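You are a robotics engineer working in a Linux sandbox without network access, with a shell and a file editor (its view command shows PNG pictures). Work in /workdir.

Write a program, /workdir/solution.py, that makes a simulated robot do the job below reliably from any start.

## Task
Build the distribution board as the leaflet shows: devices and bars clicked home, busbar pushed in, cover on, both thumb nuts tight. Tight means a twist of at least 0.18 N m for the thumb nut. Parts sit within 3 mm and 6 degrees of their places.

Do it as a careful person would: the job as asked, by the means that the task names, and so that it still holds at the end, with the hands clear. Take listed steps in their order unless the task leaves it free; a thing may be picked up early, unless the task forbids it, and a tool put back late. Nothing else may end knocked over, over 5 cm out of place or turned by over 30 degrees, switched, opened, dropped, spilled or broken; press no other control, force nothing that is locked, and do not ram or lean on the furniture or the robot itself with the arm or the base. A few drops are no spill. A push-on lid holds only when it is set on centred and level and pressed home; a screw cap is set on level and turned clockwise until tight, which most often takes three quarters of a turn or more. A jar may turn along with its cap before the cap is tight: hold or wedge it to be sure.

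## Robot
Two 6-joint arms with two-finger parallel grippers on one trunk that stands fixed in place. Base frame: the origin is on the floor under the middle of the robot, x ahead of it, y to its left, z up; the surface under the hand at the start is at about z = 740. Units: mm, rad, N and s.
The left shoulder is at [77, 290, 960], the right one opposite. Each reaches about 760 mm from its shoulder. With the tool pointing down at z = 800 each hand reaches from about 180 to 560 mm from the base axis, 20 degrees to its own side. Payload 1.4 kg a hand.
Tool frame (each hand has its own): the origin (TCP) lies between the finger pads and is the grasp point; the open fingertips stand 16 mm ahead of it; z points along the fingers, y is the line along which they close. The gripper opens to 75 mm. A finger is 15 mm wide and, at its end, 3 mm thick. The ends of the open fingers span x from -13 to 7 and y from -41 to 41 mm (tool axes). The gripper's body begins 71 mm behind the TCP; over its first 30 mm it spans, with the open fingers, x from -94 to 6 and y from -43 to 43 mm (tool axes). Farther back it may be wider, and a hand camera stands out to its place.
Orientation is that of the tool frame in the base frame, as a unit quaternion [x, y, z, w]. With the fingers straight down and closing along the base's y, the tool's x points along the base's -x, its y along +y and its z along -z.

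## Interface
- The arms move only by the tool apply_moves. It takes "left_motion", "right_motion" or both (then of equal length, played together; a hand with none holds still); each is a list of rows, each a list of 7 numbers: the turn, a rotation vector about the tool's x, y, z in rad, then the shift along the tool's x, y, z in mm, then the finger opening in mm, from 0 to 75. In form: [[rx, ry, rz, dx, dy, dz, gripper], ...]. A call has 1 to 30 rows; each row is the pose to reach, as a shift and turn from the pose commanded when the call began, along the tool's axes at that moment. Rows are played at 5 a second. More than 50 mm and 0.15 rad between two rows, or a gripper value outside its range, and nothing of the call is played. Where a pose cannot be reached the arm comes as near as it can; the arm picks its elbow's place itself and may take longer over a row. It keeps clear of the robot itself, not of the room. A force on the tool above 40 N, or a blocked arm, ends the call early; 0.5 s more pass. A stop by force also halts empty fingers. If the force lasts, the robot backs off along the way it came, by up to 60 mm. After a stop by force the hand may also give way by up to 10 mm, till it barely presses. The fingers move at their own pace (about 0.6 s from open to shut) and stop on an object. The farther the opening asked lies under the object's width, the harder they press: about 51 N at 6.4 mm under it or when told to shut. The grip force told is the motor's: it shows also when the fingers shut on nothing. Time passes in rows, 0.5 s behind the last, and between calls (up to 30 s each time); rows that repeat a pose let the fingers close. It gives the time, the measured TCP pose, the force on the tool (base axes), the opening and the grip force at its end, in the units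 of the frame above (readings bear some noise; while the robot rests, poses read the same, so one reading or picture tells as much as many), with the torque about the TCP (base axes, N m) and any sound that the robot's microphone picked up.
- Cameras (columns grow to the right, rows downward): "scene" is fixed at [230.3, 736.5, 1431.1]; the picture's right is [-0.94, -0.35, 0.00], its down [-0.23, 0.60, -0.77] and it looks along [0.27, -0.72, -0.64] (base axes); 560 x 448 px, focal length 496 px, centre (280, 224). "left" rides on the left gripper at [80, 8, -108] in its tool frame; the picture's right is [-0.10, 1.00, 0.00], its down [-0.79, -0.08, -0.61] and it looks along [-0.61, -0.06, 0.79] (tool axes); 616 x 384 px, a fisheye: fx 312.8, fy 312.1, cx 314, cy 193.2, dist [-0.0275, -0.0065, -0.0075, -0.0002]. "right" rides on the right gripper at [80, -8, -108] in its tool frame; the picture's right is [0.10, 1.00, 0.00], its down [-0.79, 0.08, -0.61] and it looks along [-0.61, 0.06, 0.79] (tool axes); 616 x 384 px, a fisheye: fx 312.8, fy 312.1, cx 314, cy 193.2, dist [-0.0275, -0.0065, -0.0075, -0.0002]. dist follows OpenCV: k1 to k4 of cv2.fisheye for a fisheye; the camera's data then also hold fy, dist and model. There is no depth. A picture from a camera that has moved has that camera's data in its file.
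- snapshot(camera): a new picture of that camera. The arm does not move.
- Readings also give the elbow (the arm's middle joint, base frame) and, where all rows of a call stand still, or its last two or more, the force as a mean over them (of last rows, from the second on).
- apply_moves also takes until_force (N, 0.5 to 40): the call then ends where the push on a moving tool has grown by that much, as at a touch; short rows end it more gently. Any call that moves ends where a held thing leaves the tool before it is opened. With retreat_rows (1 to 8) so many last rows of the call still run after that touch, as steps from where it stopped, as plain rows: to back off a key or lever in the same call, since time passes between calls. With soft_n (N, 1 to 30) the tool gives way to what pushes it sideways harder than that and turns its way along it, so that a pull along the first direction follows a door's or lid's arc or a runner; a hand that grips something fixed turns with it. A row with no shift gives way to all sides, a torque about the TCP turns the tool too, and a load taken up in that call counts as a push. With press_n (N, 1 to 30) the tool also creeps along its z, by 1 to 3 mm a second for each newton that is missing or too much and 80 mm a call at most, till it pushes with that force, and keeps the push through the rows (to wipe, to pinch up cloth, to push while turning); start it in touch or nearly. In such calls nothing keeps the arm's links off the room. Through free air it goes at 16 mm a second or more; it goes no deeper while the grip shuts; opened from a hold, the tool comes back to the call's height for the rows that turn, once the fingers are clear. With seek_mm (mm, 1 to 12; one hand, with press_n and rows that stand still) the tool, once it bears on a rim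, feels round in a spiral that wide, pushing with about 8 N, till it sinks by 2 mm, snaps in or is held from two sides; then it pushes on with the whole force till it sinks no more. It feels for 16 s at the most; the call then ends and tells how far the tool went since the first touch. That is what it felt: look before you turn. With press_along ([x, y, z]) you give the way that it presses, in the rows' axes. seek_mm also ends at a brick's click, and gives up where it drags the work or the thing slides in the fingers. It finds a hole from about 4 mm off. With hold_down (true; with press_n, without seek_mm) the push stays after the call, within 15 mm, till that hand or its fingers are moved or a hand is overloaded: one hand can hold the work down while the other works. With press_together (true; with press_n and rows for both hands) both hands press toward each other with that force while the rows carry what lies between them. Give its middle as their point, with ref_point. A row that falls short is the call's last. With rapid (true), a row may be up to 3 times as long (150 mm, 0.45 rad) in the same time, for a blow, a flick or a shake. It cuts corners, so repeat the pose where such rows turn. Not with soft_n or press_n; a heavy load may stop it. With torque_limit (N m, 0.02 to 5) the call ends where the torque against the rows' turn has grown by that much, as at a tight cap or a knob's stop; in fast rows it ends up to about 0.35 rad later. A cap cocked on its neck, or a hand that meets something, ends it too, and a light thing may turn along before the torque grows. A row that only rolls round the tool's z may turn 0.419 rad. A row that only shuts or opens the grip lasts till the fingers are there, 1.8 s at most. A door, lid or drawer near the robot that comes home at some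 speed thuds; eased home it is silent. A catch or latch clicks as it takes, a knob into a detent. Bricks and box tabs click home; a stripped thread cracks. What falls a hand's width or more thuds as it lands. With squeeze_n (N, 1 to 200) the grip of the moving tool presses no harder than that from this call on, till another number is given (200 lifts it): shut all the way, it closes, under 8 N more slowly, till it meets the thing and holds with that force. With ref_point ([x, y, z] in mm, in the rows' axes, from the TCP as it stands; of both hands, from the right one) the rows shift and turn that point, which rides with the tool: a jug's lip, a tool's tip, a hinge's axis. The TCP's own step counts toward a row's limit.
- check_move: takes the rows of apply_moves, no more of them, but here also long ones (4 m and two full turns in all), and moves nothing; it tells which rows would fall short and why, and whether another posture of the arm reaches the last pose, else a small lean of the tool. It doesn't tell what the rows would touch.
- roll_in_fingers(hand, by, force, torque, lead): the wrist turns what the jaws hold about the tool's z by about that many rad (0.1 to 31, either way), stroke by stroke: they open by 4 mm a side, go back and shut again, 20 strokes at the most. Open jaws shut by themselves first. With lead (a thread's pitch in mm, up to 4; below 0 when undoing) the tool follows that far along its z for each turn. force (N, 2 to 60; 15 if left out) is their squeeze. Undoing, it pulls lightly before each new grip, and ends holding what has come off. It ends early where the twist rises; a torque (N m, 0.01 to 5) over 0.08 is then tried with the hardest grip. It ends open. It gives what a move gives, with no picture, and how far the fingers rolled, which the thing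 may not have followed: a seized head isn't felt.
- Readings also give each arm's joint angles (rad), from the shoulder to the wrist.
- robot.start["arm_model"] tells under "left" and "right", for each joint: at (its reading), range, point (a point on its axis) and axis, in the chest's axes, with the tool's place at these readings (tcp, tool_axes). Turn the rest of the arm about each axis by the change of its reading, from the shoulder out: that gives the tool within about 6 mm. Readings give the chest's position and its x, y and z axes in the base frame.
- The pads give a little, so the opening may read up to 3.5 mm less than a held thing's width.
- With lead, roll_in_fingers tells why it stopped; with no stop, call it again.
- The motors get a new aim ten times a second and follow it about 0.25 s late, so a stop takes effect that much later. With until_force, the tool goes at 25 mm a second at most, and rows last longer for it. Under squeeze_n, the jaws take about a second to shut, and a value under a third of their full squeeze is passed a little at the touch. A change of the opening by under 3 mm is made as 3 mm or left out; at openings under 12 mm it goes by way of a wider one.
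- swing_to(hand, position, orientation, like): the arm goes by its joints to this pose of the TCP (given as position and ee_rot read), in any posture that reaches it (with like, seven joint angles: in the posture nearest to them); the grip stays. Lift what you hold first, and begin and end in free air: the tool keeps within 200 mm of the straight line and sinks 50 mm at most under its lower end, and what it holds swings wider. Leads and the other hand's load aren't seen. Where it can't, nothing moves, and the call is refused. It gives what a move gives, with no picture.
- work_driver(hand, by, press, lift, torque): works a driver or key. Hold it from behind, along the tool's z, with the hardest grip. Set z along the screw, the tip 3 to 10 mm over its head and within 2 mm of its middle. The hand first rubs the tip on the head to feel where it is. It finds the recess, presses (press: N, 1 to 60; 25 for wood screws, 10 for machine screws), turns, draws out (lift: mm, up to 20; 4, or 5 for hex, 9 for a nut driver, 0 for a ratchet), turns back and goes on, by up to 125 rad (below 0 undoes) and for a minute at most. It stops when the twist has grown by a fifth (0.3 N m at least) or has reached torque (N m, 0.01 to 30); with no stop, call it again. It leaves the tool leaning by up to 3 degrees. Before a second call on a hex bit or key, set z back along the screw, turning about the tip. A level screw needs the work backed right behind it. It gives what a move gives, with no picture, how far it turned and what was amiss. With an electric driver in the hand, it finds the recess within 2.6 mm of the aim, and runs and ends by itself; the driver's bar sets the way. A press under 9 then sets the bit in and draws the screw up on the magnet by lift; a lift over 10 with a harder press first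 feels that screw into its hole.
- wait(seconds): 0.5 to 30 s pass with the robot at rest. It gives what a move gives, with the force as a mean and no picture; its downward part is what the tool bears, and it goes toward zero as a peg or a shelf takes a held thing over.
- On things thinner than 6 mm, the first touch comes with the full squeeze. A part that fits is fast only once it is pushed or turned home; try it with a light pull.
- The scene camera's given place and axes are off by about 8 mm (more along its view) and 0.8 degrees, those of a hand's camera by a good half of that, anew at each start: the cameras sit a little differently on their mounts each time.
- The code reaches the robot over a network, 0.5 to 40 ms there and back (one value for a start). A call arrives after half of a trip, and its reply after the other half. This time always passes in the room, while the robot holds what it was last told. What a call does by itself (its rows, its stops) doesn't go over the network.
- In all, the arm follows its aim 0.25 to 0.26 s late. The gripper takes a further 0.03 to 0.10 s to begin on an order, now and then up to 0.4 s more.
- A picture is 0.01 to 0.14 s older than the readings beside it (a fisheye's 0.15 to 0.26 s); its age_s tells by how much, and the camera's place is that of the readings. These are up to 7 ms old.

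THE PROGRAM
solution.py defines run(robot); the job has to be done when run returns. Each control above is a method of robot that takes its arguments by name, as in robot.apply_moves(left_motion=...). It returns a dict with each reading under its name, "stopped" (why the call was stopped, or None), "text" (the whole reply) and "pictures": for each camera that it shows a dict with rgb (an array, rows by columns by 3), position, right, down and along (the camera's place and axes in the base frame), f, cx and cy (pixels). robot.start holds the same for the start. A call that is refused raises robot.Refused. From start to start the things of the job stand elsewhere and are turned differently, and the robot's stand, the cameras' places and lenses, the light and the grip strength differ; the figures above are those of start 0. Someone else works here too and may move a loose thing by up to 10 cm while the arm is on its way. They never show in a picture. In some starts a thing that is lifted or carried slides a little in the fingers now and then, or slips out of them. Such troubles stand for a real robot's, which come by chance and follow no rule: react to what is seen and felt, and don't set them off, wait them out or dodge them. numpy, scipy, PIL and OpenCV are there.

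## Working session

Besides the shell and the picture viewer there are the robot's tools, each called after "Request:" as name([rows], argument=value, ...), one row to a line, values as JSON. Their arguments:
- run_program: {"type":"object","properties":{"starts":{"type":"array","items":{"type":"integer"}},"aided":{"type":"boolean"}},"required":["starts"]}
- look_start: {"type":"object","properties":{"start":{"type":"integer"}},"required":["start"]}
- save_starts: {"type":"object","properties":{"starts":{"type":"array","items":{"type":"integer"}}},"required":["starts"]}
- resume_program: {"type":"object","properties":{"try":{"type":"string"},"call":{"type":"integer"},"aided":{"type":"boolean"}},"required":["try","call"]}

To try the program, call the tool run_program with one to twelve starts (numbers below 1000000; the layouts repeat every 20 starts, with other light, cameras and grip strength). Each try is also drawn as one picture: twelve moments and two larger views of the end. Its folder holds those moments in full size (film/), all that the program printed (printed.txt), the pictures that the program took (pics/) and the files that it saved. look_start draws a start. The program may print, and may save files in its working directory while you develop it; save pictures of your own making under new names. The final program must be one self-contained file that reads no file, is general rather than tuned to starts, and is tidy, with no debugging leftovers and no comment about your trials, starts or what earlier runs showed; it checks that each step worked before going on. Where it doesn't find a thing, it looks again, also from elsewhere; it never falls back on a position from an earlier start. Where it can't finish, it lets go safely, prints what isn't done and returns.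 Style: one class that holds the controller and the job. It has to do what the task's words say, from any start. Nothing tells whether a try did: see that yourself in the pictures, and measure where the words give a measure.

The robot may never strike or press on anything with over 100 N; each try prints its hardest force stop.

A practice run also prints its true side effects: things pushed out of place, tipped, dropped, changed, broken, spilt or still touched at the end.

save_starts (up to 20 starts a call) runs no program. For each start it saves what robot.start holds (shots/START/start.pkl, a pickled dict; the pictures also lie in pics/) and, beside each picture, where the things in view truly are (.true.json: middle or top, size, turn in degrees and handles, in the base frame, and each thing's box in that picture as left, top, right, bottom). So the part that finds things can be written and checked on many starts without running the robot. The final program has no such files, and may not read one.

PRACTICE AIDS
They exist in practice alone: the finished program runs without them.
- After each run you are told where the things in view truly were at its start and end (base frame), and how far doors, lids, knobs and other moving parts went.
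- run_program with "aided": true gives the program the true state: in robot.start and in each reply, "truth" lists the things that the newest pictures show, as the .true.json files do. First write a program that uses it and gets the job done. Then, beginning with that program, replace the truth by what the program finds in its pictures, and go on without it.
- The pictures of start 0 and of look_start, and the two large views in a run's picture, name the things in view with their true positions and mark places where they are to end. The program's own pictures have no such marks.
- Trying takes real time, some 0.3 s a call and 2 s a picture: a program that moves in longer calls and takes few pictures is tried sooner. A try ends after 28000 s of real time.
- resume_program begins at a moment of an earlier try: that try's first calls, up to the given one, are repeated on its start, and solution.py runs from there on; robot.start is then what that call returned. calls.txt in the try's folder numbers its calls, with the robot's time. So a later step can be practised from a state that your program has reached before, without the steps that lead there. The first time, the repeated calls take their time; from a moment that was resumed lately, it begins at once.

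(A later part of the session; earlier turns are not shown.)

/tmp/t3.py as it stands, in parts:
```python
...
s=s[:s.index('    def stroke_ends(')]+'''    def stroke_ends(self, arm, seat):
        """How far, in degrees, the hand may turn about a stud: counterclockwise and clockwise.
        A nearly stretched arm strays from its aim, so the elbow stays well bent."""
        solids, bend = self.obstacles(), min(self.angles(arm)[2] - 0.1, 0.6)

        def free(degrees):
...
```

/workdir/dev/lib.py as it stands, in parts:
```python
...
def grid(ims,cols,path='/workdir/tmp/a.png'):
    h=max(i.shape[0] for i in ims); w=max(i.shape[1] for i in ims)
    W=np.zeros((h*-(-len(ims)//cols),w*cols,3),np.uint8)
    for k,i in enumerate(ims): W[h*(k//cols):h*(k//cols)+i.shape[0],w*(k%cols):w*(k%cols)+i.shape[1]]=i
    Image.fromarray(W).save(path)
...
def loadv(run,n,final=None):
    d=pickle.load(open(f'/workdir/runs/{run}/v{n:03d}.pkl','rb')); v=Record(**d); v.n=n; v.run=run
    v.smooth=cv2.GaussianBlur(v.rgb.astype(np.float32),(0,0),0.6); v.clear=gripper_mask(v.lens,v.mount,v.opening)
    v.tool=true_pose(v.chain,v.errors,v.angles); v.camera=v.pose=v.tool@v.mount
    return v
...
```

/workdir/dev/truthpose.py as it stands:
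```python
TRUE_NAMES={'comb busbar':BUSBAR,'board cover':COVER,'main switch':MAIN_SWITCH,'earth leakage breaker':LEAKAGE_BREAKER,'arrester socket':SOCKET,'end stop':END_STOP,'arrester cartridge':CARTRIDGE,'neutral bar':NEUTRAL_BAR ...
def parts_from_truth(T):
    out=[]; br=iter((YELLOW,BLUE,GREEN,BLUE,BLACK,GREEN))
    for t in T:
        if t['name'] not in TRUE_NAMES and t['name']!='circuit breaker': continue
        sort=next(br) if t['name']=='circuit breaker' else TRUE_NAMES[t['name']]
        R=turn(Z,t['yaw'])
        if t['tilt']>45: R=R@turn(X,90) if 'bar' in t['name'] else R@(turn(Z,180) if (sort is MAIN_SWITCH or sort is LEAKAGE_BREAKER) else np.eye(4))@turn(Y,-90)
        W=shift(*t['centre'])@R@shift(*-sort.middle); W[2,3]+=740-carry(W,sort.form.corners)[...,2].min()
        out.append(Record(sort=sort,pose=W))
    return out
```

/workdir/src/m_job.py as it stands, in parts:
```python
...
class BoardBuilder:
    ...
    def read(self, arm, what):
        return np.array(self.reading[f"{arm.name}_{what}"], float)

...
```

View /workdir/runs/048_start365/film.png

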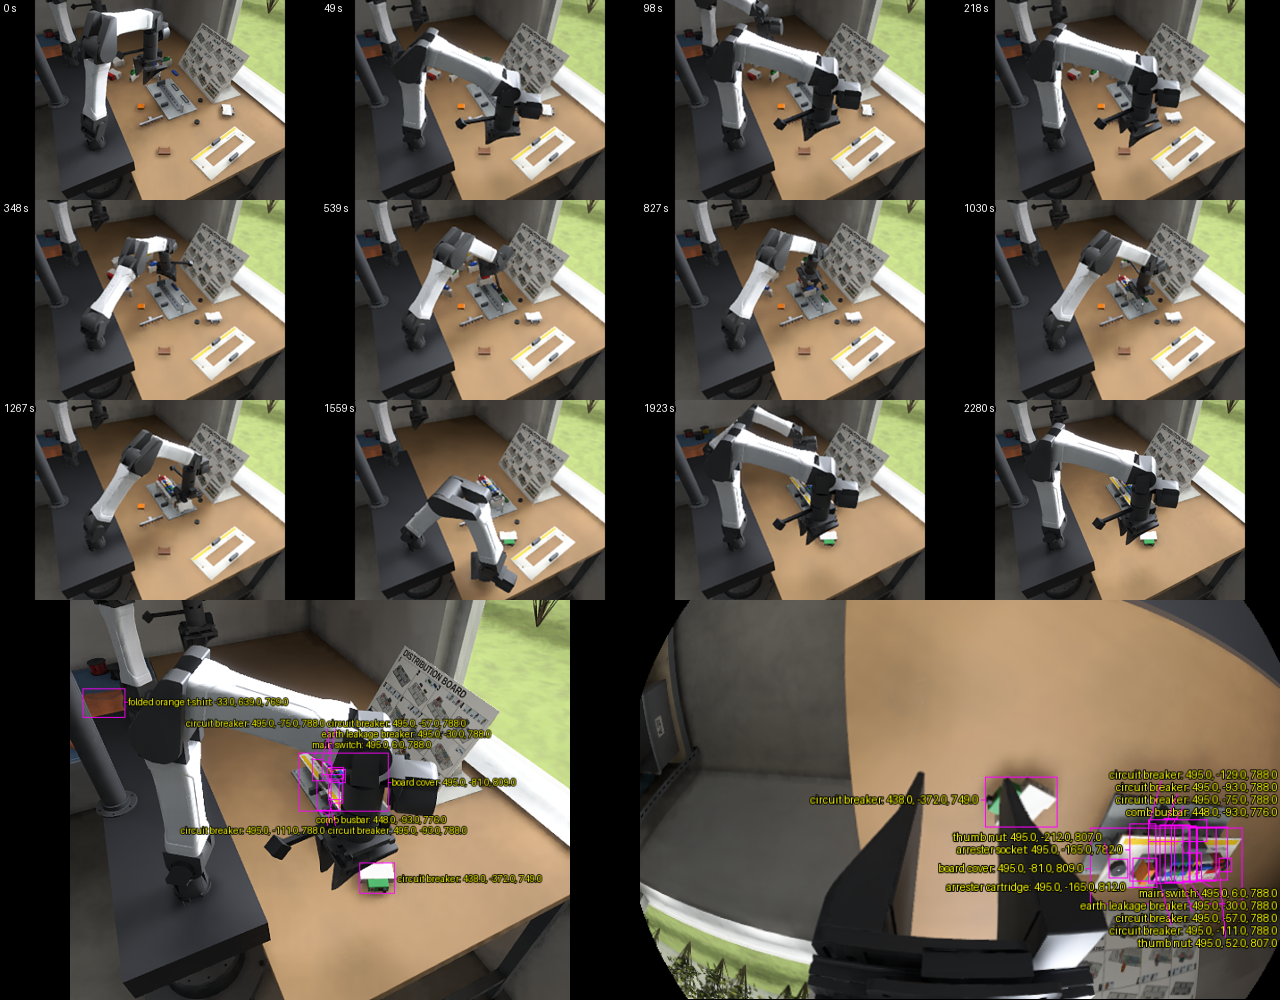

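```bash
cd /workdir && awk '$1>=1160 && $1<=1292' runs/048_start365/log.txt | grep -v " servo " | cut -c1-150 | head -150
```

```text
1160.1   #948 r 18 rows [ 499.7 -157.4  849.7] err [-0.9 -0.5 -0.8] F [-0.2 -0.4 -0.6] w 44.20 g 58.10  
1160.8   #949 r 1 rows [ 499.8 -157.3  849.6] err [-0.8 -0.4 -0.9] F [ 0.4 -0.2 -0.3] w 44.20 g 58.60  
1160.8   #950 view 129 right
1160.8 grip 0.47 153.00 [ 0.76  0.1  -3.41  0.17  3.11 -0.5 ]
1163.0   #951 r 6 rows [ 501.7 -157.6  852.4] err [ 1.1 -1.  -1.4] F [-1.6 -1.1  0.1] w 44.20 g 59.50  
1163.7   #952 r 1 rows [ 501.6 -157.   852.6] err [ 1.  -0.4 -1.2] F [-0.9  0.7 -0.8] w 44.20 g 59.60  
1163.7   #953 view 130 right
1163.7 grip 0.51 141.50 [ 0.49 -0.   -0.47  0.07 -0.61 -0.18]
1163.7 local board 0.60 659.00 [ 1.95  1.78 -0.01  0.51  0.16  0.12]
1164.7   #954 r 1 rows [ 499.6 -149.9  848.4] err [ 0.3 -1.1 -1.1] F [ 0.3  0.  -0.7] w 44.20 g 59.10  
1165.5   #955 r 1 rows [ 499.4 -150.2  842.9] err [ 0.3 -2.2 -2.3] F [-0.7 -0.2 -1.5] w 44.20 g 58.80  
1166.2   #956 r 1 rows [ 500.  -147.6  840.8] err [ 0.9 -0.7 -0.5] F [-0.5  0.2 -0.4] w 44.20 g 59.50  
1166.9   #957 r 1 rows [ 497.  -143.2  838.2] err [-0.5 -0.5 -0.3] F [ 0.9  1.  -0.7] w 44.20 g 58.90  
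1167.6   #958 r 1 rows [ 497.1 -143.2  837.5] err [-1.2 -0.1  0. ] F [ 0.4  0.3 -0.5] w 44.20 g 58.90  
1168.3   #959 r 1 rows [ 497.2 -143.8  834.9] err [-1.8 -0.4 -1.6] F [-0.8 -0.2  0. ] w 44.20 g 59.30  
1169.1   #960 r 1 rows [ 497.1 -143.7  834.9] err [-2.6 -0.3 -2.1] F [-1.1 -1.4 -1.2] w 44.20 g 58.60  
1169.8   #961 r 1 rows [ 498.  -145.   835.6] err [-2.4 -1.6 -1.4] F [ 1.1 -0.5 -1.1] w 44.20 g 59.10  
1170.5   #962 r 1 rows [ 497.7 -144.4  834.8] err [-2.8 -2.  -1.3] F [ 0.3  0.  -0.5] w 44.20 g 59.00  
1171.2   #963 r 1 rows [ 498.3 -144.8  833.3] err [-2.5 -2.9 -2.1] F [-2.3 -1.1 -2. ] w 44.20 g 59.20  
1172.0   #964 r 1 rows [ 499.  -144.   831.7] err [-1.7 -2.9 -3.6] F [ 1.8 -0.6 -1.9] w 44.20 g 59.40  
1172.7   #965 r 1 rows [ 498.8 -144.   831.4] err [-1.4 -3.1 -4.5] F [ 0.1 -0.4 -0.6] w 44.20 g 59.10  
1173.4   #966 r 1 rows [ 497.7 -143.4  831.4] err [-2.  -2.8 -4.9] F [-1.8 -0.3 -1.2] w 44.20 g 58.80  
1174.1   #967 r 1 rows [ 498.  -143.5  831.6] err [-2.1 -2.7 -3. ] F [ 0.  -0.3 -0.5] w 44.20 g 58.80  
1174.9   #968 r 1 rows [ 498.5 -143.2  831.2] err [-1.7 -2.4 -0.1] F [-1.3  0.2 -0.8] w 44.20 g 59.10  
1176.4   #969 r 5 rows [ 498.4 -140.9  830.2] err [ -1.  -25.   -4.9] F [-1.5 -5.1  2.4] w 44.20 g 59.00  
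1177.3   #970 r 2 rows [ 497.4 -142.2  826.3] err [ 5.6 -8.  11.5] F [-0.1 -1.9  6.9] w 44.20 g 59.30  
1177.3 SHORT -0.22 1.88 False
1178.2   #971 r 2 rows [ 498.  -145.3  824.3] err [16.2  8.2 29.8] F [1.1 0.3 9.1] w 44.20 g 59.60  
1178.2 PUSH 10 [ 2.28 -0.56 -2.17 -0.3  -0.22 -0.28]
1179.0   #972 r 1 rows [ 497.3 -144.3  821.8] err [25.5 15.9 42.9] F [ 1.3  1.2 13.7] w 44.20 g 58.80  heard: snap
1179.0 PUSH 15 [ 2.21 -1.21 -4.71 -0.23 -0.82 -0.25]
1180.1   #973 r 3 rows [ 498.2 -144.6  825.4] err [ 1.7 -1.4  4.5] F [-5.  -1.3  4.6] w 44.20 g 59.40  
1180.1 SHORT -1.16 1.63 True
1180.1 ENTERED True True
1180.8   #974 r 1 rows [ 498.  -143.8  826.3] err [-1.1 -0.5  0.3] F [-4.4 -0.4  2.3] w 44.20 g 59.40  
1181.9   #975 r 2 rows [ 498.2 -144.1  826.3] err [-0.9 -0.8  0.3] F [-1.6 -0.5 -0.7] w 54.30 g 0.20  
1183.2   #976 r 4 rows [ 500.2 -142.4  869.9] err [ 0.3  1.4 -2.4] F [-0.8 -0.2 -0.8] w 54.30 g 0.10  
1184.0   #977 r 1 rows [ 500.3 -142.4  869.7] err [ 0.4  1.4 -2.6] F [ 0.  -0.1 -0.4] w 54.30 g 0.00  
1184.0   #978 view 131 right
1184.0 local board 0.63 803.00 [2.3  2.05 0.2  0.52 0.15 0.03]
1184.0 INSPECT green breaker 0.63 112.50 [-0.5   0.3   0.94  0.46  0.3   0.55]
1184.0 CHECKPOINT step 978
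1184.0 PLAN arrester socket right 3.07 w 44.00 lean 45.00 45.00 skew 0 at [ 602. -340.  749.] seat real 1398 cpu 146
1187.0   #979 r 8 rows [ 576.4 -390.6  806.1] err [-0.9  0.6  0.6] F [ 0.3 -0.7 -0.1] w 0.00 g 30.30  
1187.8   #980 r 1 rows [ 576.7 -390.6  806. ] err [-0.5  0.6  0.5] F [ 0.8  0.4 -0.4] w 0.00 g 29.90  
1187.8   #981 view 132 right
1187.8 refit arrester socket 0.60 1.18 206.50 [-0.85  7.06  1.14] 9.98
1193.3   #982 r 24 rows [ 574.7 -388.2  789.1] err [ 1.1 -0.8  0.5] F [-3.4  1.5  0.9] w 54.30 g 0.10  
1194.8   #983 r 4 rows [ 596.6 -388.5  794.7] err [ 0.1 -0.3  2.4] F [-1.5  1.3 -0.7] w 54.30 g 0.00  
1195.5   #984 r 1 rows [ 596.3 -388.7  794.2] err [-0.2 -0.5  1.8] F [-1.   1.9  0.3] w 54.30 g 0.10  
1195.5   #985 view 133 right
1195.5 refit arrester socket 0.40 0.85 231.00 [3.04 0.55 2.12] 0.20
1195.5 aim 3.63 1.60 13.06
1197.0   #986 r 2 rows [ 605.5 -371.6  780. ] err [ 0.5 -0.2  1.1] F [ 3.9 -1.7 -0.3] w 54.30 g 0.10  
1198.0   #987 r 2 rows [ 608.6 -362.1  770.2] err [ 0.7 -0.8  1.6] F [-1.7  0.5  0.3] w 54.30 g 0.10  
1198.7   #988 r 1 rows [ 611.9 -355.   766.9] err [2.4 0.3 4.4] F [ 3.6 -2.  -0.3] w 54.30 g 0.10  
1199.4   #989 r 1 rows [ 609.5 -355.5  762.9] err [1.3 0.4 2.5] F [-2.5  1.2  0.6] w 54.30 g 0.10  
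1201.0   #990 r 2 rows [ 608.7 -355.1  761.1] err [0.5 0.8 0.7] F [-0.6  0.7  0.6] w 44.20 g 60.20  
1202.0   #991 r 2 rows [ 608.7 -355.1  761.1] err [0.5 0.8 0.7] F [-0.5  0.4 -0.5] w 44.20 g 60.00  
1202.9   #992 r 2 rows [ 604.6 -353.9  771.8] err [-2.7  1.7 -4.5] F [-0.3  0.2 -0.7] w 44.20 g 60.40  
1208.3   #993 r 24 rows [ 496.4 -206.1  928.3] err [ 0.9 -0.6 -3.6] F [ 1.8 -0.5 -0.8] w 44.20 g 59.90  
1210.2   #994 r 7 rows [ 494.8 -191.1  842.5] err [ 1.5 -2.  -0.5] F [ 0.1 -0.1 -0.6] w 44.20 g 60.10  
1211.0   #995 r 1 rows [ 494.6 -191.2  842.7] err [ 1.3 -2.  -0.3] F [-0.5 -0.4 -0.4] w 44.20 g 60.50  
1211.0   #996 view 134 right
1211.0 grip 0.38 82.50 [ 2.81 -0.09  1.22 -0.09 -7.27  0.08]
1213.7   #997 r 9 rows [ 494.5 -185.8  845.3] err [-0.5  0.2  0. ] F [ 0.3  0.7 -0.2] w 44.20 g 60.10  
1214.4   #998 r 1 rows [ 494.5 -185.9  845.4] err [-0.5  0.1  0.1] F [ 0.5 -0.2 -0.8] w 44.20 g 59.80  
1214.4   #999 view 135 right
1214.4 grip 0.39 87.00 [ 3.08 -0.08  0.78 -0.18 -3.39  0.33]
1214.4 local board 0.66 1002.50 [ 0.74  0.91 -0.65  0.43 -0.15  0.15]
1216.0   #1000 r 2 rows [ 492.8 -174.2  837.9] err [-1.2 -0.3 -4.5] F [ 1.2 -0.5 -0.5] w 44.20 g 60.00  
1216.8   #1001 r 1 rows [ 493.9 -173.9  841.3] err [-0.9 -0.2 -4.2] F [-0.4  0.  -1. ] w 44.20 g 59.80  
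1217.5   #1002 r 1 rows [ 494.5 -173.8  840.6] err [-0.4 -0.1 -0.7] F [-1.1  0.7 -0.7] w 44.20 g 60.00  
1218.2   #1003 r 1 rows [ 495.9 -174.4  834.4] err [ 1.2 -0.7  0.4] F [-1.7 -0.5 -0.4] w 44.20 g 60.30  
1218.9   #1004 r 1 rows [ 492.6 -170.2  829.9] err [ 0.4 -1.8 -0.9] F [ 0.1 -1.3 -0.6] w 44.20 g 59.80  
1219.7   #1005 r 1 rows [ 492.6 -170.3  830. ] err [ 0.2 -2.8 -0.7] F [ 0.2 -1.7 -0.6] w 44.20 g 59.50  
1220.4   #1006 r 1 rows [ 492.6 -170.2  829.6] err [ 0.  -3.6 -0.5] F [-0.7 -0.7 -0.8] w 44.20 g 59.50  
1221.1   #1007 r 1 rows [ 493.3 -170.2  828.8] err [ 0.5 -4.5 -0.6] F [ 1.4 -3.  -0.8] w 44.20 g 60.00  
1221.8   #1008 r 1 rows [ 493.2 -170.1  828.3] err [ 0.7 -5.3 -0.5] F [ 1.  -1.6  0.5] w 44.20 g 59.90  
1222.6   #1009 r 1 rows [ 493.  -170.2  828. ] err [ 0.8 -6.3 -0.2] F [-0.3 -1.6 -0.4] w 44.20 g 60.00  
1223.3   #1010 r 1 rows [ 493.1 -169.8  828.1] err [ 0.9 -6.8  0.8] F [-0.1 -2.7  0.9] w 44.20 g 59.60  
1224.0   #1011 r 1 rows [ 493.2 -169.8  827.4] err [ 1.2 -7.4  3. ] F [-0.2 -2.2  0.6] w 44.20 g 59.80  
1224.7   #1012 r 1 rows [ 494.5 -169.9  823.7] err [ 2.8 -8.2  3.3] F [-0.7 -3.7  1.9] w 44.20 g 59.90  
1225.5   #1013 r 1 rows [ 494.1 -169.9  822.7] err [ 3.5 -8.9  5.2] F [-1.5 -3.8  2.5] w 44.20 g 59.90  
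1226.8   #1014 r 4 rows [ 493.2 -167.8  822.6] err [  8.4 -23.5  -0. ] F [-0.5 -9.4  2.8] w 44.20 g 60.30  
1227.7   #1015 r 2 rows [ 493.  -169.3  817.8] err [ 12.6 -10.   19.7] F [-1.7 -6.9  6.3] w 44.20 g 60.10  
1227.7 SHORT -1.82 0.43 False
1228.6   #1016 r 2 rows [ 493.2 -171.1  815.6] err [19.6  5.2 42.8] F [ 0.8 -5.9 13. ] w 44.20 g 60.10  
1228.6 PUSH 10 [ 2.88  0.31 -4.18  0.03 -0.33 -0.57]
1229.6   #1017 r 2 rows [ 493.5 -171.4  813.5] err [29.5 13.9 60.4] F [ 2.6 -5.9 15.7] w 44.20 g 59.80  
1229.6 PUSH 15 [ 3.72  0.26 -6.21 -0.16 -0.75 -0.32]
1230.3   #1018 r 1 rows [ 493.5 -172.   812.1] err [37.8 20.9 74. ] F [ 1.7 -3.6 19.8] w 44.20 g 60.10  
1230.3 PUSH 19 [ 4.53  0.18 -7.63 -0.19 -0.93 -0.39]
1231.0   #1019 r 1 rows [ 492.3 -172.4  810.1] err [45.5 28.4 86.3] F [ 2.1 -5.6 21.7] w 44.20 g 59.70  
1231.0 PUSH 23 [ 5.23 -1.43 -9.58 -0.5  -1.18 -0.53]
1231.7   #1020 r 1 rows [ 491.5 -172.6  808.1] err [54.  36.3 97.8] F [-0.7 -3.8 25.5] w 44.20 g 60.10  
1231.7 PUSH 27 [  5.99  -2.55 -11.65  -0.69  -1.64  -0.78]
1233.5   #1021 r 6 rows [ 493.4 -169.9  818.9] err [ 6.6 -6.8 12.5] F [-2.6 -3.9  3.6] w 44.20 g 59.60  
1233.5 SHORT -0.86 1.45 False
1233.5 ENTERED True False
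1234.2   #1022 r 1 rows [ 493.4 -170.5  819.7] err [ 1.6 -4.9  3.1] F [-1.7 -2.4  0.3] w 44.20 g 59.90  
1235.1   #1023 r 2 rows [ 492.7 -165.1  818.9] err [0.9 0.5 2.3] F [-0.1  0.3  0.3] w 54.00 g 0.00  
1236.2   #1024 r 3 rows [ 490.7 -186.8  847.9] err [-0.2  1.9 -2.9] F [ 0.6 -0.1 -1. ] w 54.00 g 0.00  
1237.0   #1025 r 1 rows [ 490.7 -186.9  847.5] err [-0.2  1.8 -3.3] F [ 1.  -0.4 -0.6] w 54.00 g 0.10  
1237.0   #1026 view 136 right
1237.0 local board 0.64 960.00 [ 2.71  2.1  -0.1   0.46 -0.08 -0.11]
1237.0 INSPECT arrester socket 0.12 107.50 [-4.24  1.06  0.31 -0.47 -1.53  0.36]
1237.0 CHECKPOINT step 1026
1237.0 PLAN arrester socket right 2.89 w 44.00 lean 1.61 0.00 skew 0 at [ 484. -169.  781.] seat real 1451 cpu 149
1239.9   #1027 r 6 rows [ 499.9 -155.8  865. ] err [0.7 0.7 0.2] F [ 2.5  0.5 -0.2] w 54.00 g 0.10  
1240.6   #1028 r 1 rows [ 498.9 -156.   864.8] err [-0.3  0.5  0. ] F [ 0.4  0.5 -0.2] w 54.00 g 0.00  
1240.6   #1029 view 137 right
1240.6 refit arrester socket 0.35 -0.12 57.50 [ 0.38  0.85 -0.35] 1.56
1240.6 aim inf 2.44 1.68
1242.1   #1030 r 2 rows [ 499.  -154.4  844.3] err [1.4 0.9 2.3] F [1.6 0.4 0.6] w 54.00 g 0.10  
1242.8   #1031 r 1 rows [ 496.9 -155.2  841.1] err [0.4 0.7 0.7] F [ 1.7 -0.3 -0.7] w 54.00 g 0.00  
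1243.8   #1032 r 2 rows [ 498.4 -154.8  831.8] err [1.3 1.5 4.7] F [0.1 0.7 0.1] w 54.00 g 0.20  
1244.5   #1033 r 1 rows [ 497.  -155.8  821. ] err [0.4 1.3 4.5] F [ 1.9  0.3 -0.2] w 54.00 g 0.00  
1245.6   #1034 r 2 rows [ 497.7 -156.1  820. ] err [1.1 1.  3.5] F [-0.9 -0.2 -0.8] w 44.50 g 60.30  
1246.5   #1035 r 2 rows [ 497.8 -155.6  819.8] err [1.2 1.5 3.3] F [-0.4 -0.4  0. ] w 44.50 g 60.00  
1247.5   #1036 r 2 rows [ 496.8 -156.   821.5] err [ -0.5   1.1 -12.1] F [ 0.7  0.4 -6.5] w 44.50 g 60.20  
1250.4   #1037 r 12 rows [ 501.2 -180.3  846.2] err [ 0.4 -1.4 -1.9] F [-0.4 -0.7 -0.5] w 44.50 g 59.60  heard: pop
1251.1   #1038 r 1 rows [ 501.2 -180.2  846.5] err [ 0.4 -1.3 -1.5] F [ 1.1  0.1 -0.3] w 44.50 g 60.00  
1251.1   #1039 view 138 right
1251.1 grip 0.30 201.50 [-8.22  0.13  1.84  0.01 -2.03  0.27]
1253.9   #1040 r 9 rows [ 504.  -184.4  872.9] err [ 2.9  2.8 26.8] F [-0.5  0.3 13.1] w 44.50 g 59.80  
1254.6   #1041 r 1 rows [ 504.  -183.6  872.6] err [ 2.8  3.5 25.6] F [-0.8  1.3 11.7] w 44.50 g 59.20  
1254.6   #1042 view 139 right
1254.6 grip 0.31 228.50 [ 0.1  -0.02 -0.24  0.24 -0.3   0.31]
1254.6 local board 0.56 536.50 [ 3.65  3.13 -2.79  0.42  0.09  0.03]
1256.0   #1043 r 1 rows [ 503.2 -177.7  870.1] err [ 1.9  3.8 31.5] F [-1.2  0.8 12.9] w 44.50 g 60.10  
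1257.0   #1044 r 2 rows [ 503.8 -173.9  865.8] err [ 6.8 10.8 49.1] F [-2.4  2.3 17.2] w 44.50 g 60.40  
1257.8   #1045 r 1 rows [ 503.8 -164.9  858.5] err [ 9.5 25.1 47.7] F [-3.9  3.6 14.5] w 44.80 g 60.10  
1258.5   #1046 r 1 rows [ 503.9 -163.9  856.4] err [ 8.2 32.6 45.6] F [-1.9  5.7 13.4] w 44.50 g 60.20  
1258.5 ENTERED False False
1260.4   #1047 r 7 rows [ 501.4 -166.2  876.5] err [-2.9  0.1 -7.8] F [ 0.2  1.3 -1.9] w 44.50 g 60.20  
1262.3   #1048 r 7 rows [ 502.5 -188.5  846. ] err [ 1.4 -1.4 -0.3] F [ 1.8  0.4 -1.1] w 44.50 g 60.20  
1263.1   #1049 r 1 rows [ 502.4 -189.2  845.4] err [ 1.3 -2.1 -0.9] F [ 0.6  0.1 -0.8] w 44.50 g 59.80  
1263.1   #1050 view 140 right
1263.1 grip 0.30 225.50 [ 0.19 -0.08 -0.76 -0.02  1.74 -0.12]
1263.1 local board 0.49 552.50 [ 1.68  2.01 -0.15  0.51  0.19  0.04]
1264.7   #1051 r 2 rows [ 501.8 -188.9  843.7] err [ 1.9 -9.2  1.8] F [-0.1 -1.5  1.4] w 44.50 g 59.80  
1265.5   #1052 r 1 rows [ 501.9 -189.8  842.3] err [  3.4 -16.5   1.4] F [ 0.8 -3.2  2.4] w 44.50 g 60.20  
1266.2   #1053 r 1 rows [ 501.5 -189.3  842.3] err [  4.4 -22.1   1.8] F [ 0.2 -3.9  2. ] w 44.50 g 59.70  
1266.9   #1054 r 1 rows [ 501.4 -188.4  841.6] err [  5.  -24.9   2.1] F [-1.1 -5.9  0.9] w 44.50 g 59.90  
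1266.9 ENTERED False False
1268.2   #1055 r 4 rows [ 498.7 -191.4  858. ] err [ -3.1  -0.5 -11.5] F [ 0.7  0.3 -0.7] w 44.50 g 59.60  
1269.8   #1056 r 5 rows [ 500.5 -189.6  845.3] err [-0.5 -2.5 -1.8] F [ 1.  -0.6  0.1] w 44.50 g 60.00  
1270.5   #1057 r 1 rows [ 500.5 -189.7  845.4] err [-0.4 -2.5 -1.6] F [ 0.4 -1.4 -0.8] w 44.50 g 59.70  
1270.5   #1058 view 141 right
```

```bash
cd /workdir && ls dev; sed -n 1,60p dev/lib.py; ls runs/048_start365/pics | sed -n '128,145p'
```

```text
bars.py
base0.py
base1.py
boards.py
build.py
cam.py
dettest.py
dettest2.py
dlib.py
drops.py
dt.sh
e1.py
e10.py
e11.py
e12.py
e2.py
e3.py
e4.py
e5.py
e6.py
e7.py
e8.py
e9.py
elbow.py
ends.py
ev.sh
fb2.py
fb3.py
fb4.py
fingfit.py
fingfit2.py
fitboard.py
grips.py
griptest.py
hooks.py
ht.sh
hunttest.py
ins.py
jam.py
kfit.py
kfit2.py
kfit3.py
kin.py
leaf.py
lensfit.py
lg.sh
lib.py
mkhunt.py
mont.py
nuts.py
parts0.py
parts1.py
plantest.py
pt.sh
raw.sh
refits.py
res.py
resid.py
shorts.py
show.py
strokes.py
t1.py
t2.py
truthpose.py
unused.py
walk.py
why.py
import glob, pickle, json, sys, os, re
from PIL import Image
sys.path.insert(0,'/workdir/dev'); import build as _b
open('/workdir/tmp/src.py','w').write(_b.source()); exec(compile(_b.source(),'/workdir/tmp/src.py','exec'))
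np.set_printoptions(precision=2,suppress=True,linewidth=200)
def campose(p):
    T=np.eye(4); R=np.array([p['right'],p['down'],p['along']],float).T; u,_,v=np.linalg.svd(R); T[:3,:3]=u@v; T[:3,3]=p['position']; return T
def oldlog(run):
    out=[]
    for tag,c,r,cmd,last in pickle.load(open(f'/workdir/runs/{run}/log.pkl','rb')):
        if c=='scene': continue
        p=r['pictures'][c]
        T=np.eye(4); T[:3,:3]=Rotation.from_quat(last[c+'_ee_rot']).as_matrix(); T[:3,3]=last[c+'_position']
        out.append(Record(hand=c,rgb=p['rgb'],lens=lens_of(p),pose=campose(p),tool=T,q=np.array(last[c+'_joint angles'])[[0,1,3,4,5,6]],width=last[c+'_width'],truth=r.get('truth'),last=last))
    return out
def zoom(rgb,boxx,sc,path,grid=20,gain=1.0,pts=()):
    x0,y0,x1,y1=boxx
    im=cv2.resize(np.clip(rgb[y0:y1,x0:x1]*gain,0,255).astype(np.uint8),None,fx=sc,fy=sc,interpolation=cv2.INTER_CUBIC)
    for P,col in pts:
        for u,v in P: cv2.circle(im,(int(((u-x0+.5)*sc-.5)*16),int(((v-y0+.5)*sc-.5)*16)),14,col,-1,cv2.LINE_AA,4)
    if grid:
        for x in range(-(-x0//grid)*grid,x1,grid): cv2.line(im,(int((x-x0+.5)*sc),0),(int((x-x0+.5)*sc),8),(255,255,0)); cv2.putText(im,str(x),(int((x-x0)*sc)-8,20),0,0.35,(255,255,0))
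        for y in range(-(-y0//grid)*grid,y1,grid): cv2.line(im,(0,int((y-y0+.5)*sc)),(8,int((y-y0+.5)*sc)),(255,255,0)); cv2.putText(im,str(y),(10,int((y-y0)*sc)+5),0,0.35,(255,255,0))
    if path: Image.fromarray(im).save(path)
    return im
def prep(v,mount=None):
    v.smooth=cv2.GaussianBlur(v.rgb.astype(np.float32),(0,0),0.6)
    v.mount=inverse(v.tool)@v.pose if mount is None else mount
    v.clear=gripper_mask(v.lens,v.mount,v.width)
    if mount is None: v.clear=cv2.erode(v.clear.astype(np.uint8),np.ones((1,1)))>0; dark=cv2.dilate((~v.clear).astype(np.uint8),np.ones((41,41)))>0; v.clear=~dark
    return v
def fit1(v,form,pose,reaches=(12,8,5,3,2,2),others=(),prior=None):
    for r in reaches:
        e=visible_edges(v,form,pose,others)
        J,o,w=edge_terms(v,form,pose,e,r)
        x=np.zeros(6)
        for k in range(5):
            W=w*robust(J@x-o,max(r/2,0.8)*(1.5 if k<2 else 1))
            x=np.linalg.solve((J.T*W)@J+np.diag([1e-3]*3+[100]*3),(J.T*W)@o)
        pose=pose@twist(x)
    return pose,(W.sum()/max(e.trust.sum(),1e-6),len(W),np.sqrt((W*(J@x-o)**2).sum()/W.sum()))
def overlay(v,items,boxx=None,sc=2,gain=1.2):
    pts=[]
    for i,(form,pose) in enumerate(items):
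        e=visible_edges(v,form,pose,items[:i]+items[i+1:])
        P=project(v.lens,carry(pose,form.points[e.index])); pts.append((np.array([615,383])-P,(255,0,255) if i%2==0 else (0,255,255)))
    return zoom(v.rgb[::-1,::-1],boxx or (0,0,616,384),sc,None,grid=0,gain=gain,pts=pts)
def grid(ims,cols,path='/workdir/tmp/a.png'):
    h=max(i.shape[0] for i in ims); w=max(i.shape[1] for i in ims)
    W=np.zeros((h*-(-len(ims)//cols),w*cols,3),np.uint8)
    for k,i in enumerate(ims): W[h*(k//cols):h*(k//cols)+i.shape[0],w*(k%cols):w*(k%cols)+i.shape[1]]=i
    Image.fromarray(W).save(path)
def refine(pieces,obs,iters=4,fixed=(),show=True,reach=3,others=None):
    """obs: list of [view,pose]; adjusts box faces. fixed: list of (box,face) held."""
    pieces=[[p[0],p[1].copy(),p[2].copy()] for p in pieces]; nb=len(pieces)*6; n=nb+6*len(obs)
    for it in range(iters):
        F=shape(pieces); Js=[];os_=[];ws=[]
        for k,(v,P) in enumerate(obs):
            e=visible_edges(v,F,P,others[k] if others else ()); J,o,w=edge_terms(v,F,P,e,reach if it<iters-1 else 2)
            if not len(o): continue
1185_right.png
1188_right.json
1188_right.png
1192_right.json
1192_right.png
1196_right.json
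1196_right.png
1205_right.json
1205_right.png
1209_right.json
1209_right.png
120_left.json
120_left.png
1212_right.json
1212_right.png
1215_right.json
1215_right.png
1218_right.json
```

```bash
cd /workdir && awk '$1>=740 && $1<=832' runs/048_start365/log.txt | grep -v " servo " | grep -v "^[0-9.]*   #.* 1 rows" | cut -c1-130 | head -70
```

```text
741.8   #592 l 7 rows [508.9 174.6 866.4] err [-0.5 -2.4  2.9] F [ 2.1 -1.   0.2] w 0.00 g 46.30  
742.5   #594 view 93 left
742.5 refit blue breaker 0.72 0.74 191.00 [0.3  0.54 0.37] 0.14
744.6   #595 l 7 rows [510.9 221.4 839.9] err [-0.  -0.8 -0.2] F [ 0.5 -0.7  0.6] w 54.30 g 0.10  
745.4   #597 view 94 left
745.4 refit blue breaker 0.67 0.71 248.50 [ 0.09 -0.73 -0.52] 0.13
745.4 aim 0.21 0.75 0.43
746.4   #598 l 2 rows [514.7 207.8 825.8] err [2.1 1.1 3.9] F [ 0.3  0.  -0.4] w 54.30 g 0.00  
748.7   #601 l 2 rows [515.3 197.1 812.5] err [ 2.8 -1.3  3. ] F [0.  0.2 0.4] w 54.30 g 0.10  
750.7   #603 l 2 rows [513.8 193.3 803.4] err [ 1.9 -0.6  1. ] F [-0.4 -0.4 -0.1] w 44.20 g 59.60  
751.6   #604 l 2 rows [513.8 193.3 803.4] err [ 1.9 -0.6  1. ] F [-0.1  0.2  0.4] w 44.20 g 59.60  
752.5   #605 l 2 rows [508.6 193.8 809.6] err [-3.5 -0.4 -9.3] F [-2.   0.3 -1.4] w 44.20 g 60.00  
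756.4   #606 l 15 rows [491.8 -83.3 840.6] err [-1.7  1.6 -3.7] F [-4.2  1.9 -1.6] w 44.20 g 60.00  
757.1   #608 view 95 left
757.1 grip 0.65 137.00 [ 2.88  0.16 -0.28  0.18 -1.65  0.04]
757.1 local board 0.56 485.00 [0.04 0.18 0.66 0.1  0.09 0.09]
758.2   #609 l 2 rows [487.8 -71.5 827.4] err [ -3.9   2.5 -10.8] F [ 1.7 -1.2 -1.4] w 44.20 g 59.90  
768.0   #621 l 6 rows [493.  -66.9 817.4] err [  2.  -23.7  17.4] F [ 3.4 -4.2  2.6] w 44.20 g 60.10  
768.8 SHORT 0.66 3.94 False
769.7   #623 l 2 rows [490.9 -67.8 814.8] err [ 26.3 -25.9  53.6] F [0.4 0.1 8.6] w 44.20 g 59.70  
769.7 PUSH 10 [-2.39  0.07 -0.39 -0.28  0.8   0.59]
770.6   #624 l 2 rows [490.6 -66.5 812.9] err [ 41.9 -40.7  76.2] F [-0.7  0.2 12.7] w 44.50 g 60.30  
770.6 PUSH 15 [-4.17 -0.78 -2.38 -0.78  1.22  0.73]
771.5   #625 l 2 rows [489.9 -65.4 811.2] err [ 54.7 -53.1  92.5] F [ 1.6 -0.9 18.5] w 44.50 g 59.80  
771.5 PUSH 19 [-5.51 -1.77 -4.08 -1.02  1.38  1.33]
772.7 PUSH 23 [ 0.44 -0.28  1.61 -0.82  0.01  1.43]
773.5 SHORT 1.39 1.58 False
773.5 ENTERED True False
775.1   #629 l 2 rows [491.  -67.9 813.6] err [-1.6  1.9 -3.5] F [1.  0.2 0.9] w 54.30 g 0.10  
776.4   #630 l 4 rows [489.7 -38.4 841.8] err [ -3.2   3.4 -10.6] F [-0.8  0.   0. ] w 54.30 g 0.10  
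777.1   #632 view 96 left
777.1 local board 0.58 678.50 [-0.97  1.14  0.46  0.19  0.08 -0.02]
777.1 INSPECT blue breaker 0.59 84.00 [ 0.53  0.28  1.42  0.06 -0.08 -0.51]
777.1 PRESS 0.40 ('right', array([ 0., -0., -1.]))
781.6   #633 l 16 rows [249.7 470.5 984.8] err [2.9 2.1 6.9] F [1.5 1.4 1. ] w 54.30 g 0.10  
784.8   #634 r 13 rows [507.8 -59.5 860.9] err [ 0.7  5.  -2. ] F [1.7 1.2 0.3] w 0.00 g 46.40  
786.2   #637 view 97 right
786.2 local board 0.61 907.50 [ 0.32  1.52 -0.1   0.35  0.18 -0.12]
787.4   #638 r 2 rows [507.9 -59.3 843.7] err [0.7 6.5 0.3] F [0.7 0.7 1.4] w 0.00 g 46.10  
792.0   #644 r 2 rows [510.6 -66.8 839.5] err [13.6 12.1 24.2] F [ 0.5 -0.6  6.2] w 0.00 g 46.00  
792.0 PUSH 6 [-1.96  2.86 -0.75 -0.73 -0.38  0.05]
793.0   #645 r 2 rows [511.2 -66.4 836.1] err [26.8 23.9 49.5] F [-1.4 -1.  12.8] w 0.00 g 45.80  
793.0 PUSH 14 [-1.8   3.54  2.56 -0.48 -0.42  0.05]
794.0   #646 r 2 rows [510.2 -66.7 834.1] err [36.4 32.8 67.9] F [-1.   0.3 18.1] w 0.00 g 46.30  
794.0 PUSH 20 [-1.84  2.48  4.68 -0.79 -0.48  0.05]
794.7 PUSH 24 [-1.19  2.16  5.81 -0.61 -0.61 -0.12]
795.4 PUSH 28 [-1.93  1.2   8.26 -0.29 -0.54 -0.11]
796.1 PUSH 32 [-1.82 -0.11 11.82  0.3  -0.69 -0.11]
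797.9   #650 r 6 rows [510.2 -65.2 840.3] err [ 7.5  8.2 10.1] F [-1.1 -1.4  2.4] w 0.00 g 46.20  
799.0   #651 r 3 rows [506.4 -66.5 860.9] err [ 1.   3.  -1.3] F [ 3.   0.7 -0.6] w 0.00 g 46.30  
799.0 PRESS 0.40 ('right', array([ 0., -0., -1.]))
800.9   #654 view 98 right
800.9 local board 0.62 879.00 [-1.04  1.02 -0.    0.35  0.17  0.18]
802.1   #655 r 2 rows [507.8 -61.5 843.7] err [1.1 2.8 0.1] F [0.3 0.  0.2] w 0.00 g 46.00  
806.4   #660 r 2 rows [509.5 -64.3 838.9] err [12.3 12.3 23.1] F [-1.5 -0.5  6.3] w 0.00 g 46.10  
806.4 PUSH 6 [-0.88  2.63 -0.1  -0.54 -0.1   0.2 ]
807.3   #661 r 2 rows [510.1 -63.  836.5] err [25.4 25.1 49.4] F [ 1.4  0.4 14.7] w 0.00 g 46.80  
807.3 PUSH 14 [ 0.09  3.57  2.32 -0.51 -0.28  0.19]
808.2   #662 r 2 rows [509.7 -63.3 834.5] err [35.5 33.9 67.9] F [ 0.5  0.3 18.9] w 0.00 g 46.30  
808.2 PUSH 20 [-0.1   3.09  4.21 -0.26 -0.3   0.04]
808.9 PUSH 24 [-1.39  1.94  6.24  0.08 -0.4   0.2 ]
809.7 PUSH 28 [-0.29  1.16  7.89  0.24 -0.38  0.04]
810.4 PUSH 32 [ 0.19 -0.46 11.71  0.7  -0.72  0.03]
812.1   #666 r 6 rows [507.8 -64.  840.9] err [ 4.9  7.1 10.1] F [-2.1 -1.2  3.5] w 0.00 g 45.80  
813.2   #667 r 3 rows [507.4 -63.8 857.9] err [ 1.4  4.9 -4.8] F [-0.8 -0.4 -0.9] w 0.00 g 46.20  
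813.2 CHECKPOINT step 667
813.2 PLAN blue breaker right 1.58 w 44.60 lean 19.92 20.00 skew 0 at [486. -85. 789.] seat real 1030 cpu 105
819.9   #668 r 24 rows [489.5 -89.  879. ] err [ 0.9  2.1 -3.2] F [ 2.   0.8 -0.4] w 54.30 g 0.00  
821.3   #671 view 99 right
821.3 refit blue breaker 0.53 0.09 181.50 [-1.26  1.66  0.  ] 0.23
```

```bash
cd /workdir && cat dev/mont.py; python - <<'EOF'
from PIL import Image
import numpy as np, glob
d='runs/048_start365/pics/'
import os
names=sorted(os.listdir(d), key=lambda s:int(s.split('_')[0]))
print([n for n in names if n.endswith('png') and 940<int(n.split('_')[0])<1060])
EOF
```

```text
import sys
from PIL import Image
# usage: mont.py out cols scale files...
out,cols,sc=sys.argv[1],int(sys.argv[2]),float(sys.argv[3]); fs=sys.argv[4:]
ims=[Image.open(f).convert('RGB') for f in fs]
ims=[i.rotate(180) if ('left' in f or 'right' in f) else i for i,f in zip(ims,fs)]
ims=[i.resize((int(i.width*sc),int(i.height*sc)),Image.LANCZOS) for i in ims]
w=max(i.width for i in ims);h=max(i.height for i in ims)
W=Image.new('RGB',(w*cols,h*((len(ims)+cols-1)//cols)))
for k,i in enumerate(ims): W.paste(i,(w*(k%cols),h*(k//cols)))
W.save(out)
['962_right.png', '967_left.png', '970_left.png', '982_left.png', '992_right.png', '1004_right.png', '1007_right.png', '1032_right.png', '1035_right.png', '1039_right.png', '1051_right.png', '1054_right.png']
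```

```bash
cd /workdir && cat dev/dlib.py | head -60; grep -n "def log_view" -A16 dev/hooks.py; cat dev/res.py
```

```text
exec(open('/workdir/dev/lib.py').read()); exec(open('/workdir/dev/truthpose.py').read())
BOARDS=json.load(open('/workdir/tmp/boards.json'))
def survey_set(run,n=None):
    """views of a survey with the final calibration, board, truth parts in the program's frame"""
    if n is None:
        n=0
        for l in open(f'/workdir/runs/{run}/log.txt'):
            if 'gauge' in l or 'SURVEYED' in l: break
            n+=' view ' in l
    views=[loadv(run,k) for k in range(n)]
    last={v.hand:v for v in views}; fin=views[-1]; errors={fin.hand:fin.errors,('left' if fin.hand=='right' else 'right'):fin.other[1]}
    keep=[]; seen={}
    for v in views:
        seen[v.hand]=seen.get(v.hand,0)+1
        if seen[v.hand]<=2: continue
        v.errors=errors[v.hand]; v.camera=v.pose=true_pose(v.chain,v.errors,v.angles)@v.mount; keep.append(v)
    key=int(run.split('start')[1])%20; B=BOARDS[str(key)]; gauge=fin.board@inverse(shift(B[0],B[1],748)@turn(Z,B[2]))
    parts=parts_from_truth(json.load(open(f'/workdir/shots/{key}/pics/000_scene.true.json'))['things'])
    for p in parts: p.pose=gauge@p.pose
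    return keep,fin.board,parts
SETS=['030_start101','029_start102','029_start103','029_start104','030_start105','030_start106','030_start108','030_start109','030_start112','030_start114','030_start116','016_start0','016_start10','016_start11','016_start13']
def near_views(views,P,k=6,far=480):
    c=[(np.linalg.norm(v.camera[:3,3]-P),v) for v in views if in_sight(v,project(v.lens,carry(inverse(v.camera),P)))]
    return [v for d,v in sorted(c,key=lambda e:e[0])[:k] if d<far]
def true_parts(run):
    return [Record(sort=SORT[k],pose=P) for k,P in pickle.load(open('/workdir/tmp/refined.pkl','rb'))[run]]
def bset(run):
    views,board,_=survey_set(run)
    for v in views: v.smooth=balanced(v.rgb,v.clear)
    return views,board
def cached_maps(run,views,fresh=False):
    f='/workdir/tmp/maps_%s.npy'%run
    if fresh or not os.path.exists(f): np.save(f,np.array([paint_maps(views,l) for l in range(12)]).astype(np.float16))
    return np.load(f).astype(np.float32)
def run(robot):
    b,_=restore(robot,RUN,CALL)
    b.leaflet=(LEAFLET_STAND,b.leaflet[1]); BoardBuilder.look_round=lambda s:None
    b.work()
```

```bash
cd /workdir && cat dev/hooks.py; grep -n "def loadv" -A10 dev/lib.py; python - <<'EOF'
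exec(open('/workdir/dev/lib.py').read())
ims=[]
for k in (131,134,135,136,137,138):
    v=loadv('048_start365',k)
    im=np.ascontiguousarray(v.rgb[::-1,::-1][40:330,130:490])
    im=cv2.resize(im,None,fx=1.4,fy=1.4,interpolation=cv2.INTER_CUBIC)
    cv2.putText(im,str(k),(5,20),0,0.7,(255,255,0),2); ims.append(im)
grid(ims,3)
EOF
```

```text
import pickle, time, os, json
np.set_printoptions(precision=2,suppress=True,linewidth=220)
_LOG=open('log.txt','w',buffering=1); _N=[0]; _T0=time.time()
class Counting:
    def __init__(self,r): self.r=r; self.start=r.start; self.Refused=r.Refused
    def __getattr__(self,k):
        f=getattr(self.r,k)
        def g(**kw): _N[0]+=1; return f(**kw)
        return g
def _log(self,*a): print('%.1f'%self.reading['clock'],*[('%.2f'%x if isinstance(x,float) else x) for x in a],file=_LOG)
def _extra(r): return ' | '.join(l[:300] for l in r['text'].split('\n') if not l.startswith(('left_','right_','chest','clock','stops so','right joints','left joints')))
LIMIT=2400
def _log_move(self,arm,rows,options):
    if self.reading['clock']>LIMIT: raise RuntimeError('time limit')
    r=self.reading; m=self.read_pose(arm)
    _log(self,'  #%d'%_N[0],arm.name[0],len(rows),'rows',m[:3,3].round(1),'err',(m[:3,3]-arm.aim[:3,3]).round(1),'F',self.read(arm,'ft_force'),'w',r[arm.name+'_width'],'g',r[arm.name+'_grasp_force'],options or '',_extra(r))
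_V=[0]
def _log_view(self,view,reply):
    view.n=_V[0]; _V[0]+=1; a=view.arm
    self.truth=reply.get('truth')
    pickle.dump(dict(hand=a.name,rgb=reply['pictures'][a.name]['rgb'],lens=a.lens,opening=view.opening,angles=view.angles,chain=a.chain,errors=a.errors,mount=a.mount,board=self.board,truth=reply.get('truth'),clock=self.reading['clock'],grip=a.grip,held=a.held and a.held.sort.name,loose=[(p.sort.name,p.pose) for p in self.loose],mounted=[(p.sort.name,p.seat) for p in self.mounted],other=[(o.chain,o.errors,self.angles(o)) for o in self.arms if o is not a][0]),open('v%03d.pkl'%view.n,'wb'))
    _log(self,'  #%d'%_N[0],'view',view.n,a.name)
def _log_plan(self,p,m):
    lean=lambda P:np.degrees(np.arccos(-(P@m.grip)[2,2]))
    self.log('PLAN',p.sort.name,m.arm.name,m.cost,'w',m.width,'lean',lean(p.pose),lean(self.board@m.seat if m.place is None else m.place),'skew',m.skew,'at',middle_of(p).round(),'seat' if m.place is None else m.place[:3,3],'real %.0f cpu %.0f'%(time.time()-_T0,time.process_time()))
_SHARED={**{s.name:s for s,_ in LEAFLET},**{'seat%d'%k:s for k,(_,s) in enumerate(LEAFLET)}}
def _checkpoint(self,tag,**extra):
    class P(pickle.Pickler):
        def persistent_id(s,o):
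            for k,v in _SHARED.items():
                if v is o: return k
    with open('cp%04d.pkl'%_N[0],'wb') as f: P(f).dump(({k:v for k,v in self.__dict__.items() if k not in('robot','reading','views')},extra))
    self.log('CHECKPOINT',tag,_N[0])
def restore(robot,run,call):
    class U(pickle.Unpickler):
        def persistent_load(s,k): return _SHARED[k]
    d,extra=U(open('/workdir/runs/%s/cp%04d.pkl'%(run,call),'rb')).load()
    b=BoardBuilder.__new__(BoardBuilder); b.__dict__.update(d); b.robot=Counting(robot); b.reading=robot.start; _N[0]=call
    return b,Record(**extra)
BoardBuilder.log=_log; BoardBuilder.log_move=_log_move; BoardBuilder.log_view=_log_view; BoardBuilder.log_plan=_log_plan; BoardBuilder.checkpoint=_checkpoint
BoardBuilder.probe=lambda *a:''
80:def loadv(run,n,final=None):
81-    d=pickle.load(open(f'/workdir/runs/{run}/v{n:03d}.pkl','rb')); v=Record(**d); v.n=n; v.run=run
82-    v.smooth=cv2.GaussianBlur(v.rgb.astype(np.float32),(0,0),0.6); v.clear=gripper_mask(v.lens,v.mount,v.opening)
83-    v.tool=true_pose(v.chain,v.errors,v.angles); v.camera=v.pose=v.tool@v.mount
84-    return v
85-def partviews(run):
86-    out=[]
87-    for l in open(f'/workdir/runs/{run}/log.txt'):
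88-        w=l.split()
89-        if len(w)>2 and w[1]=='part': out.append((' '.join(w[2:-1]),int(w[-1])))
90-    return out
```

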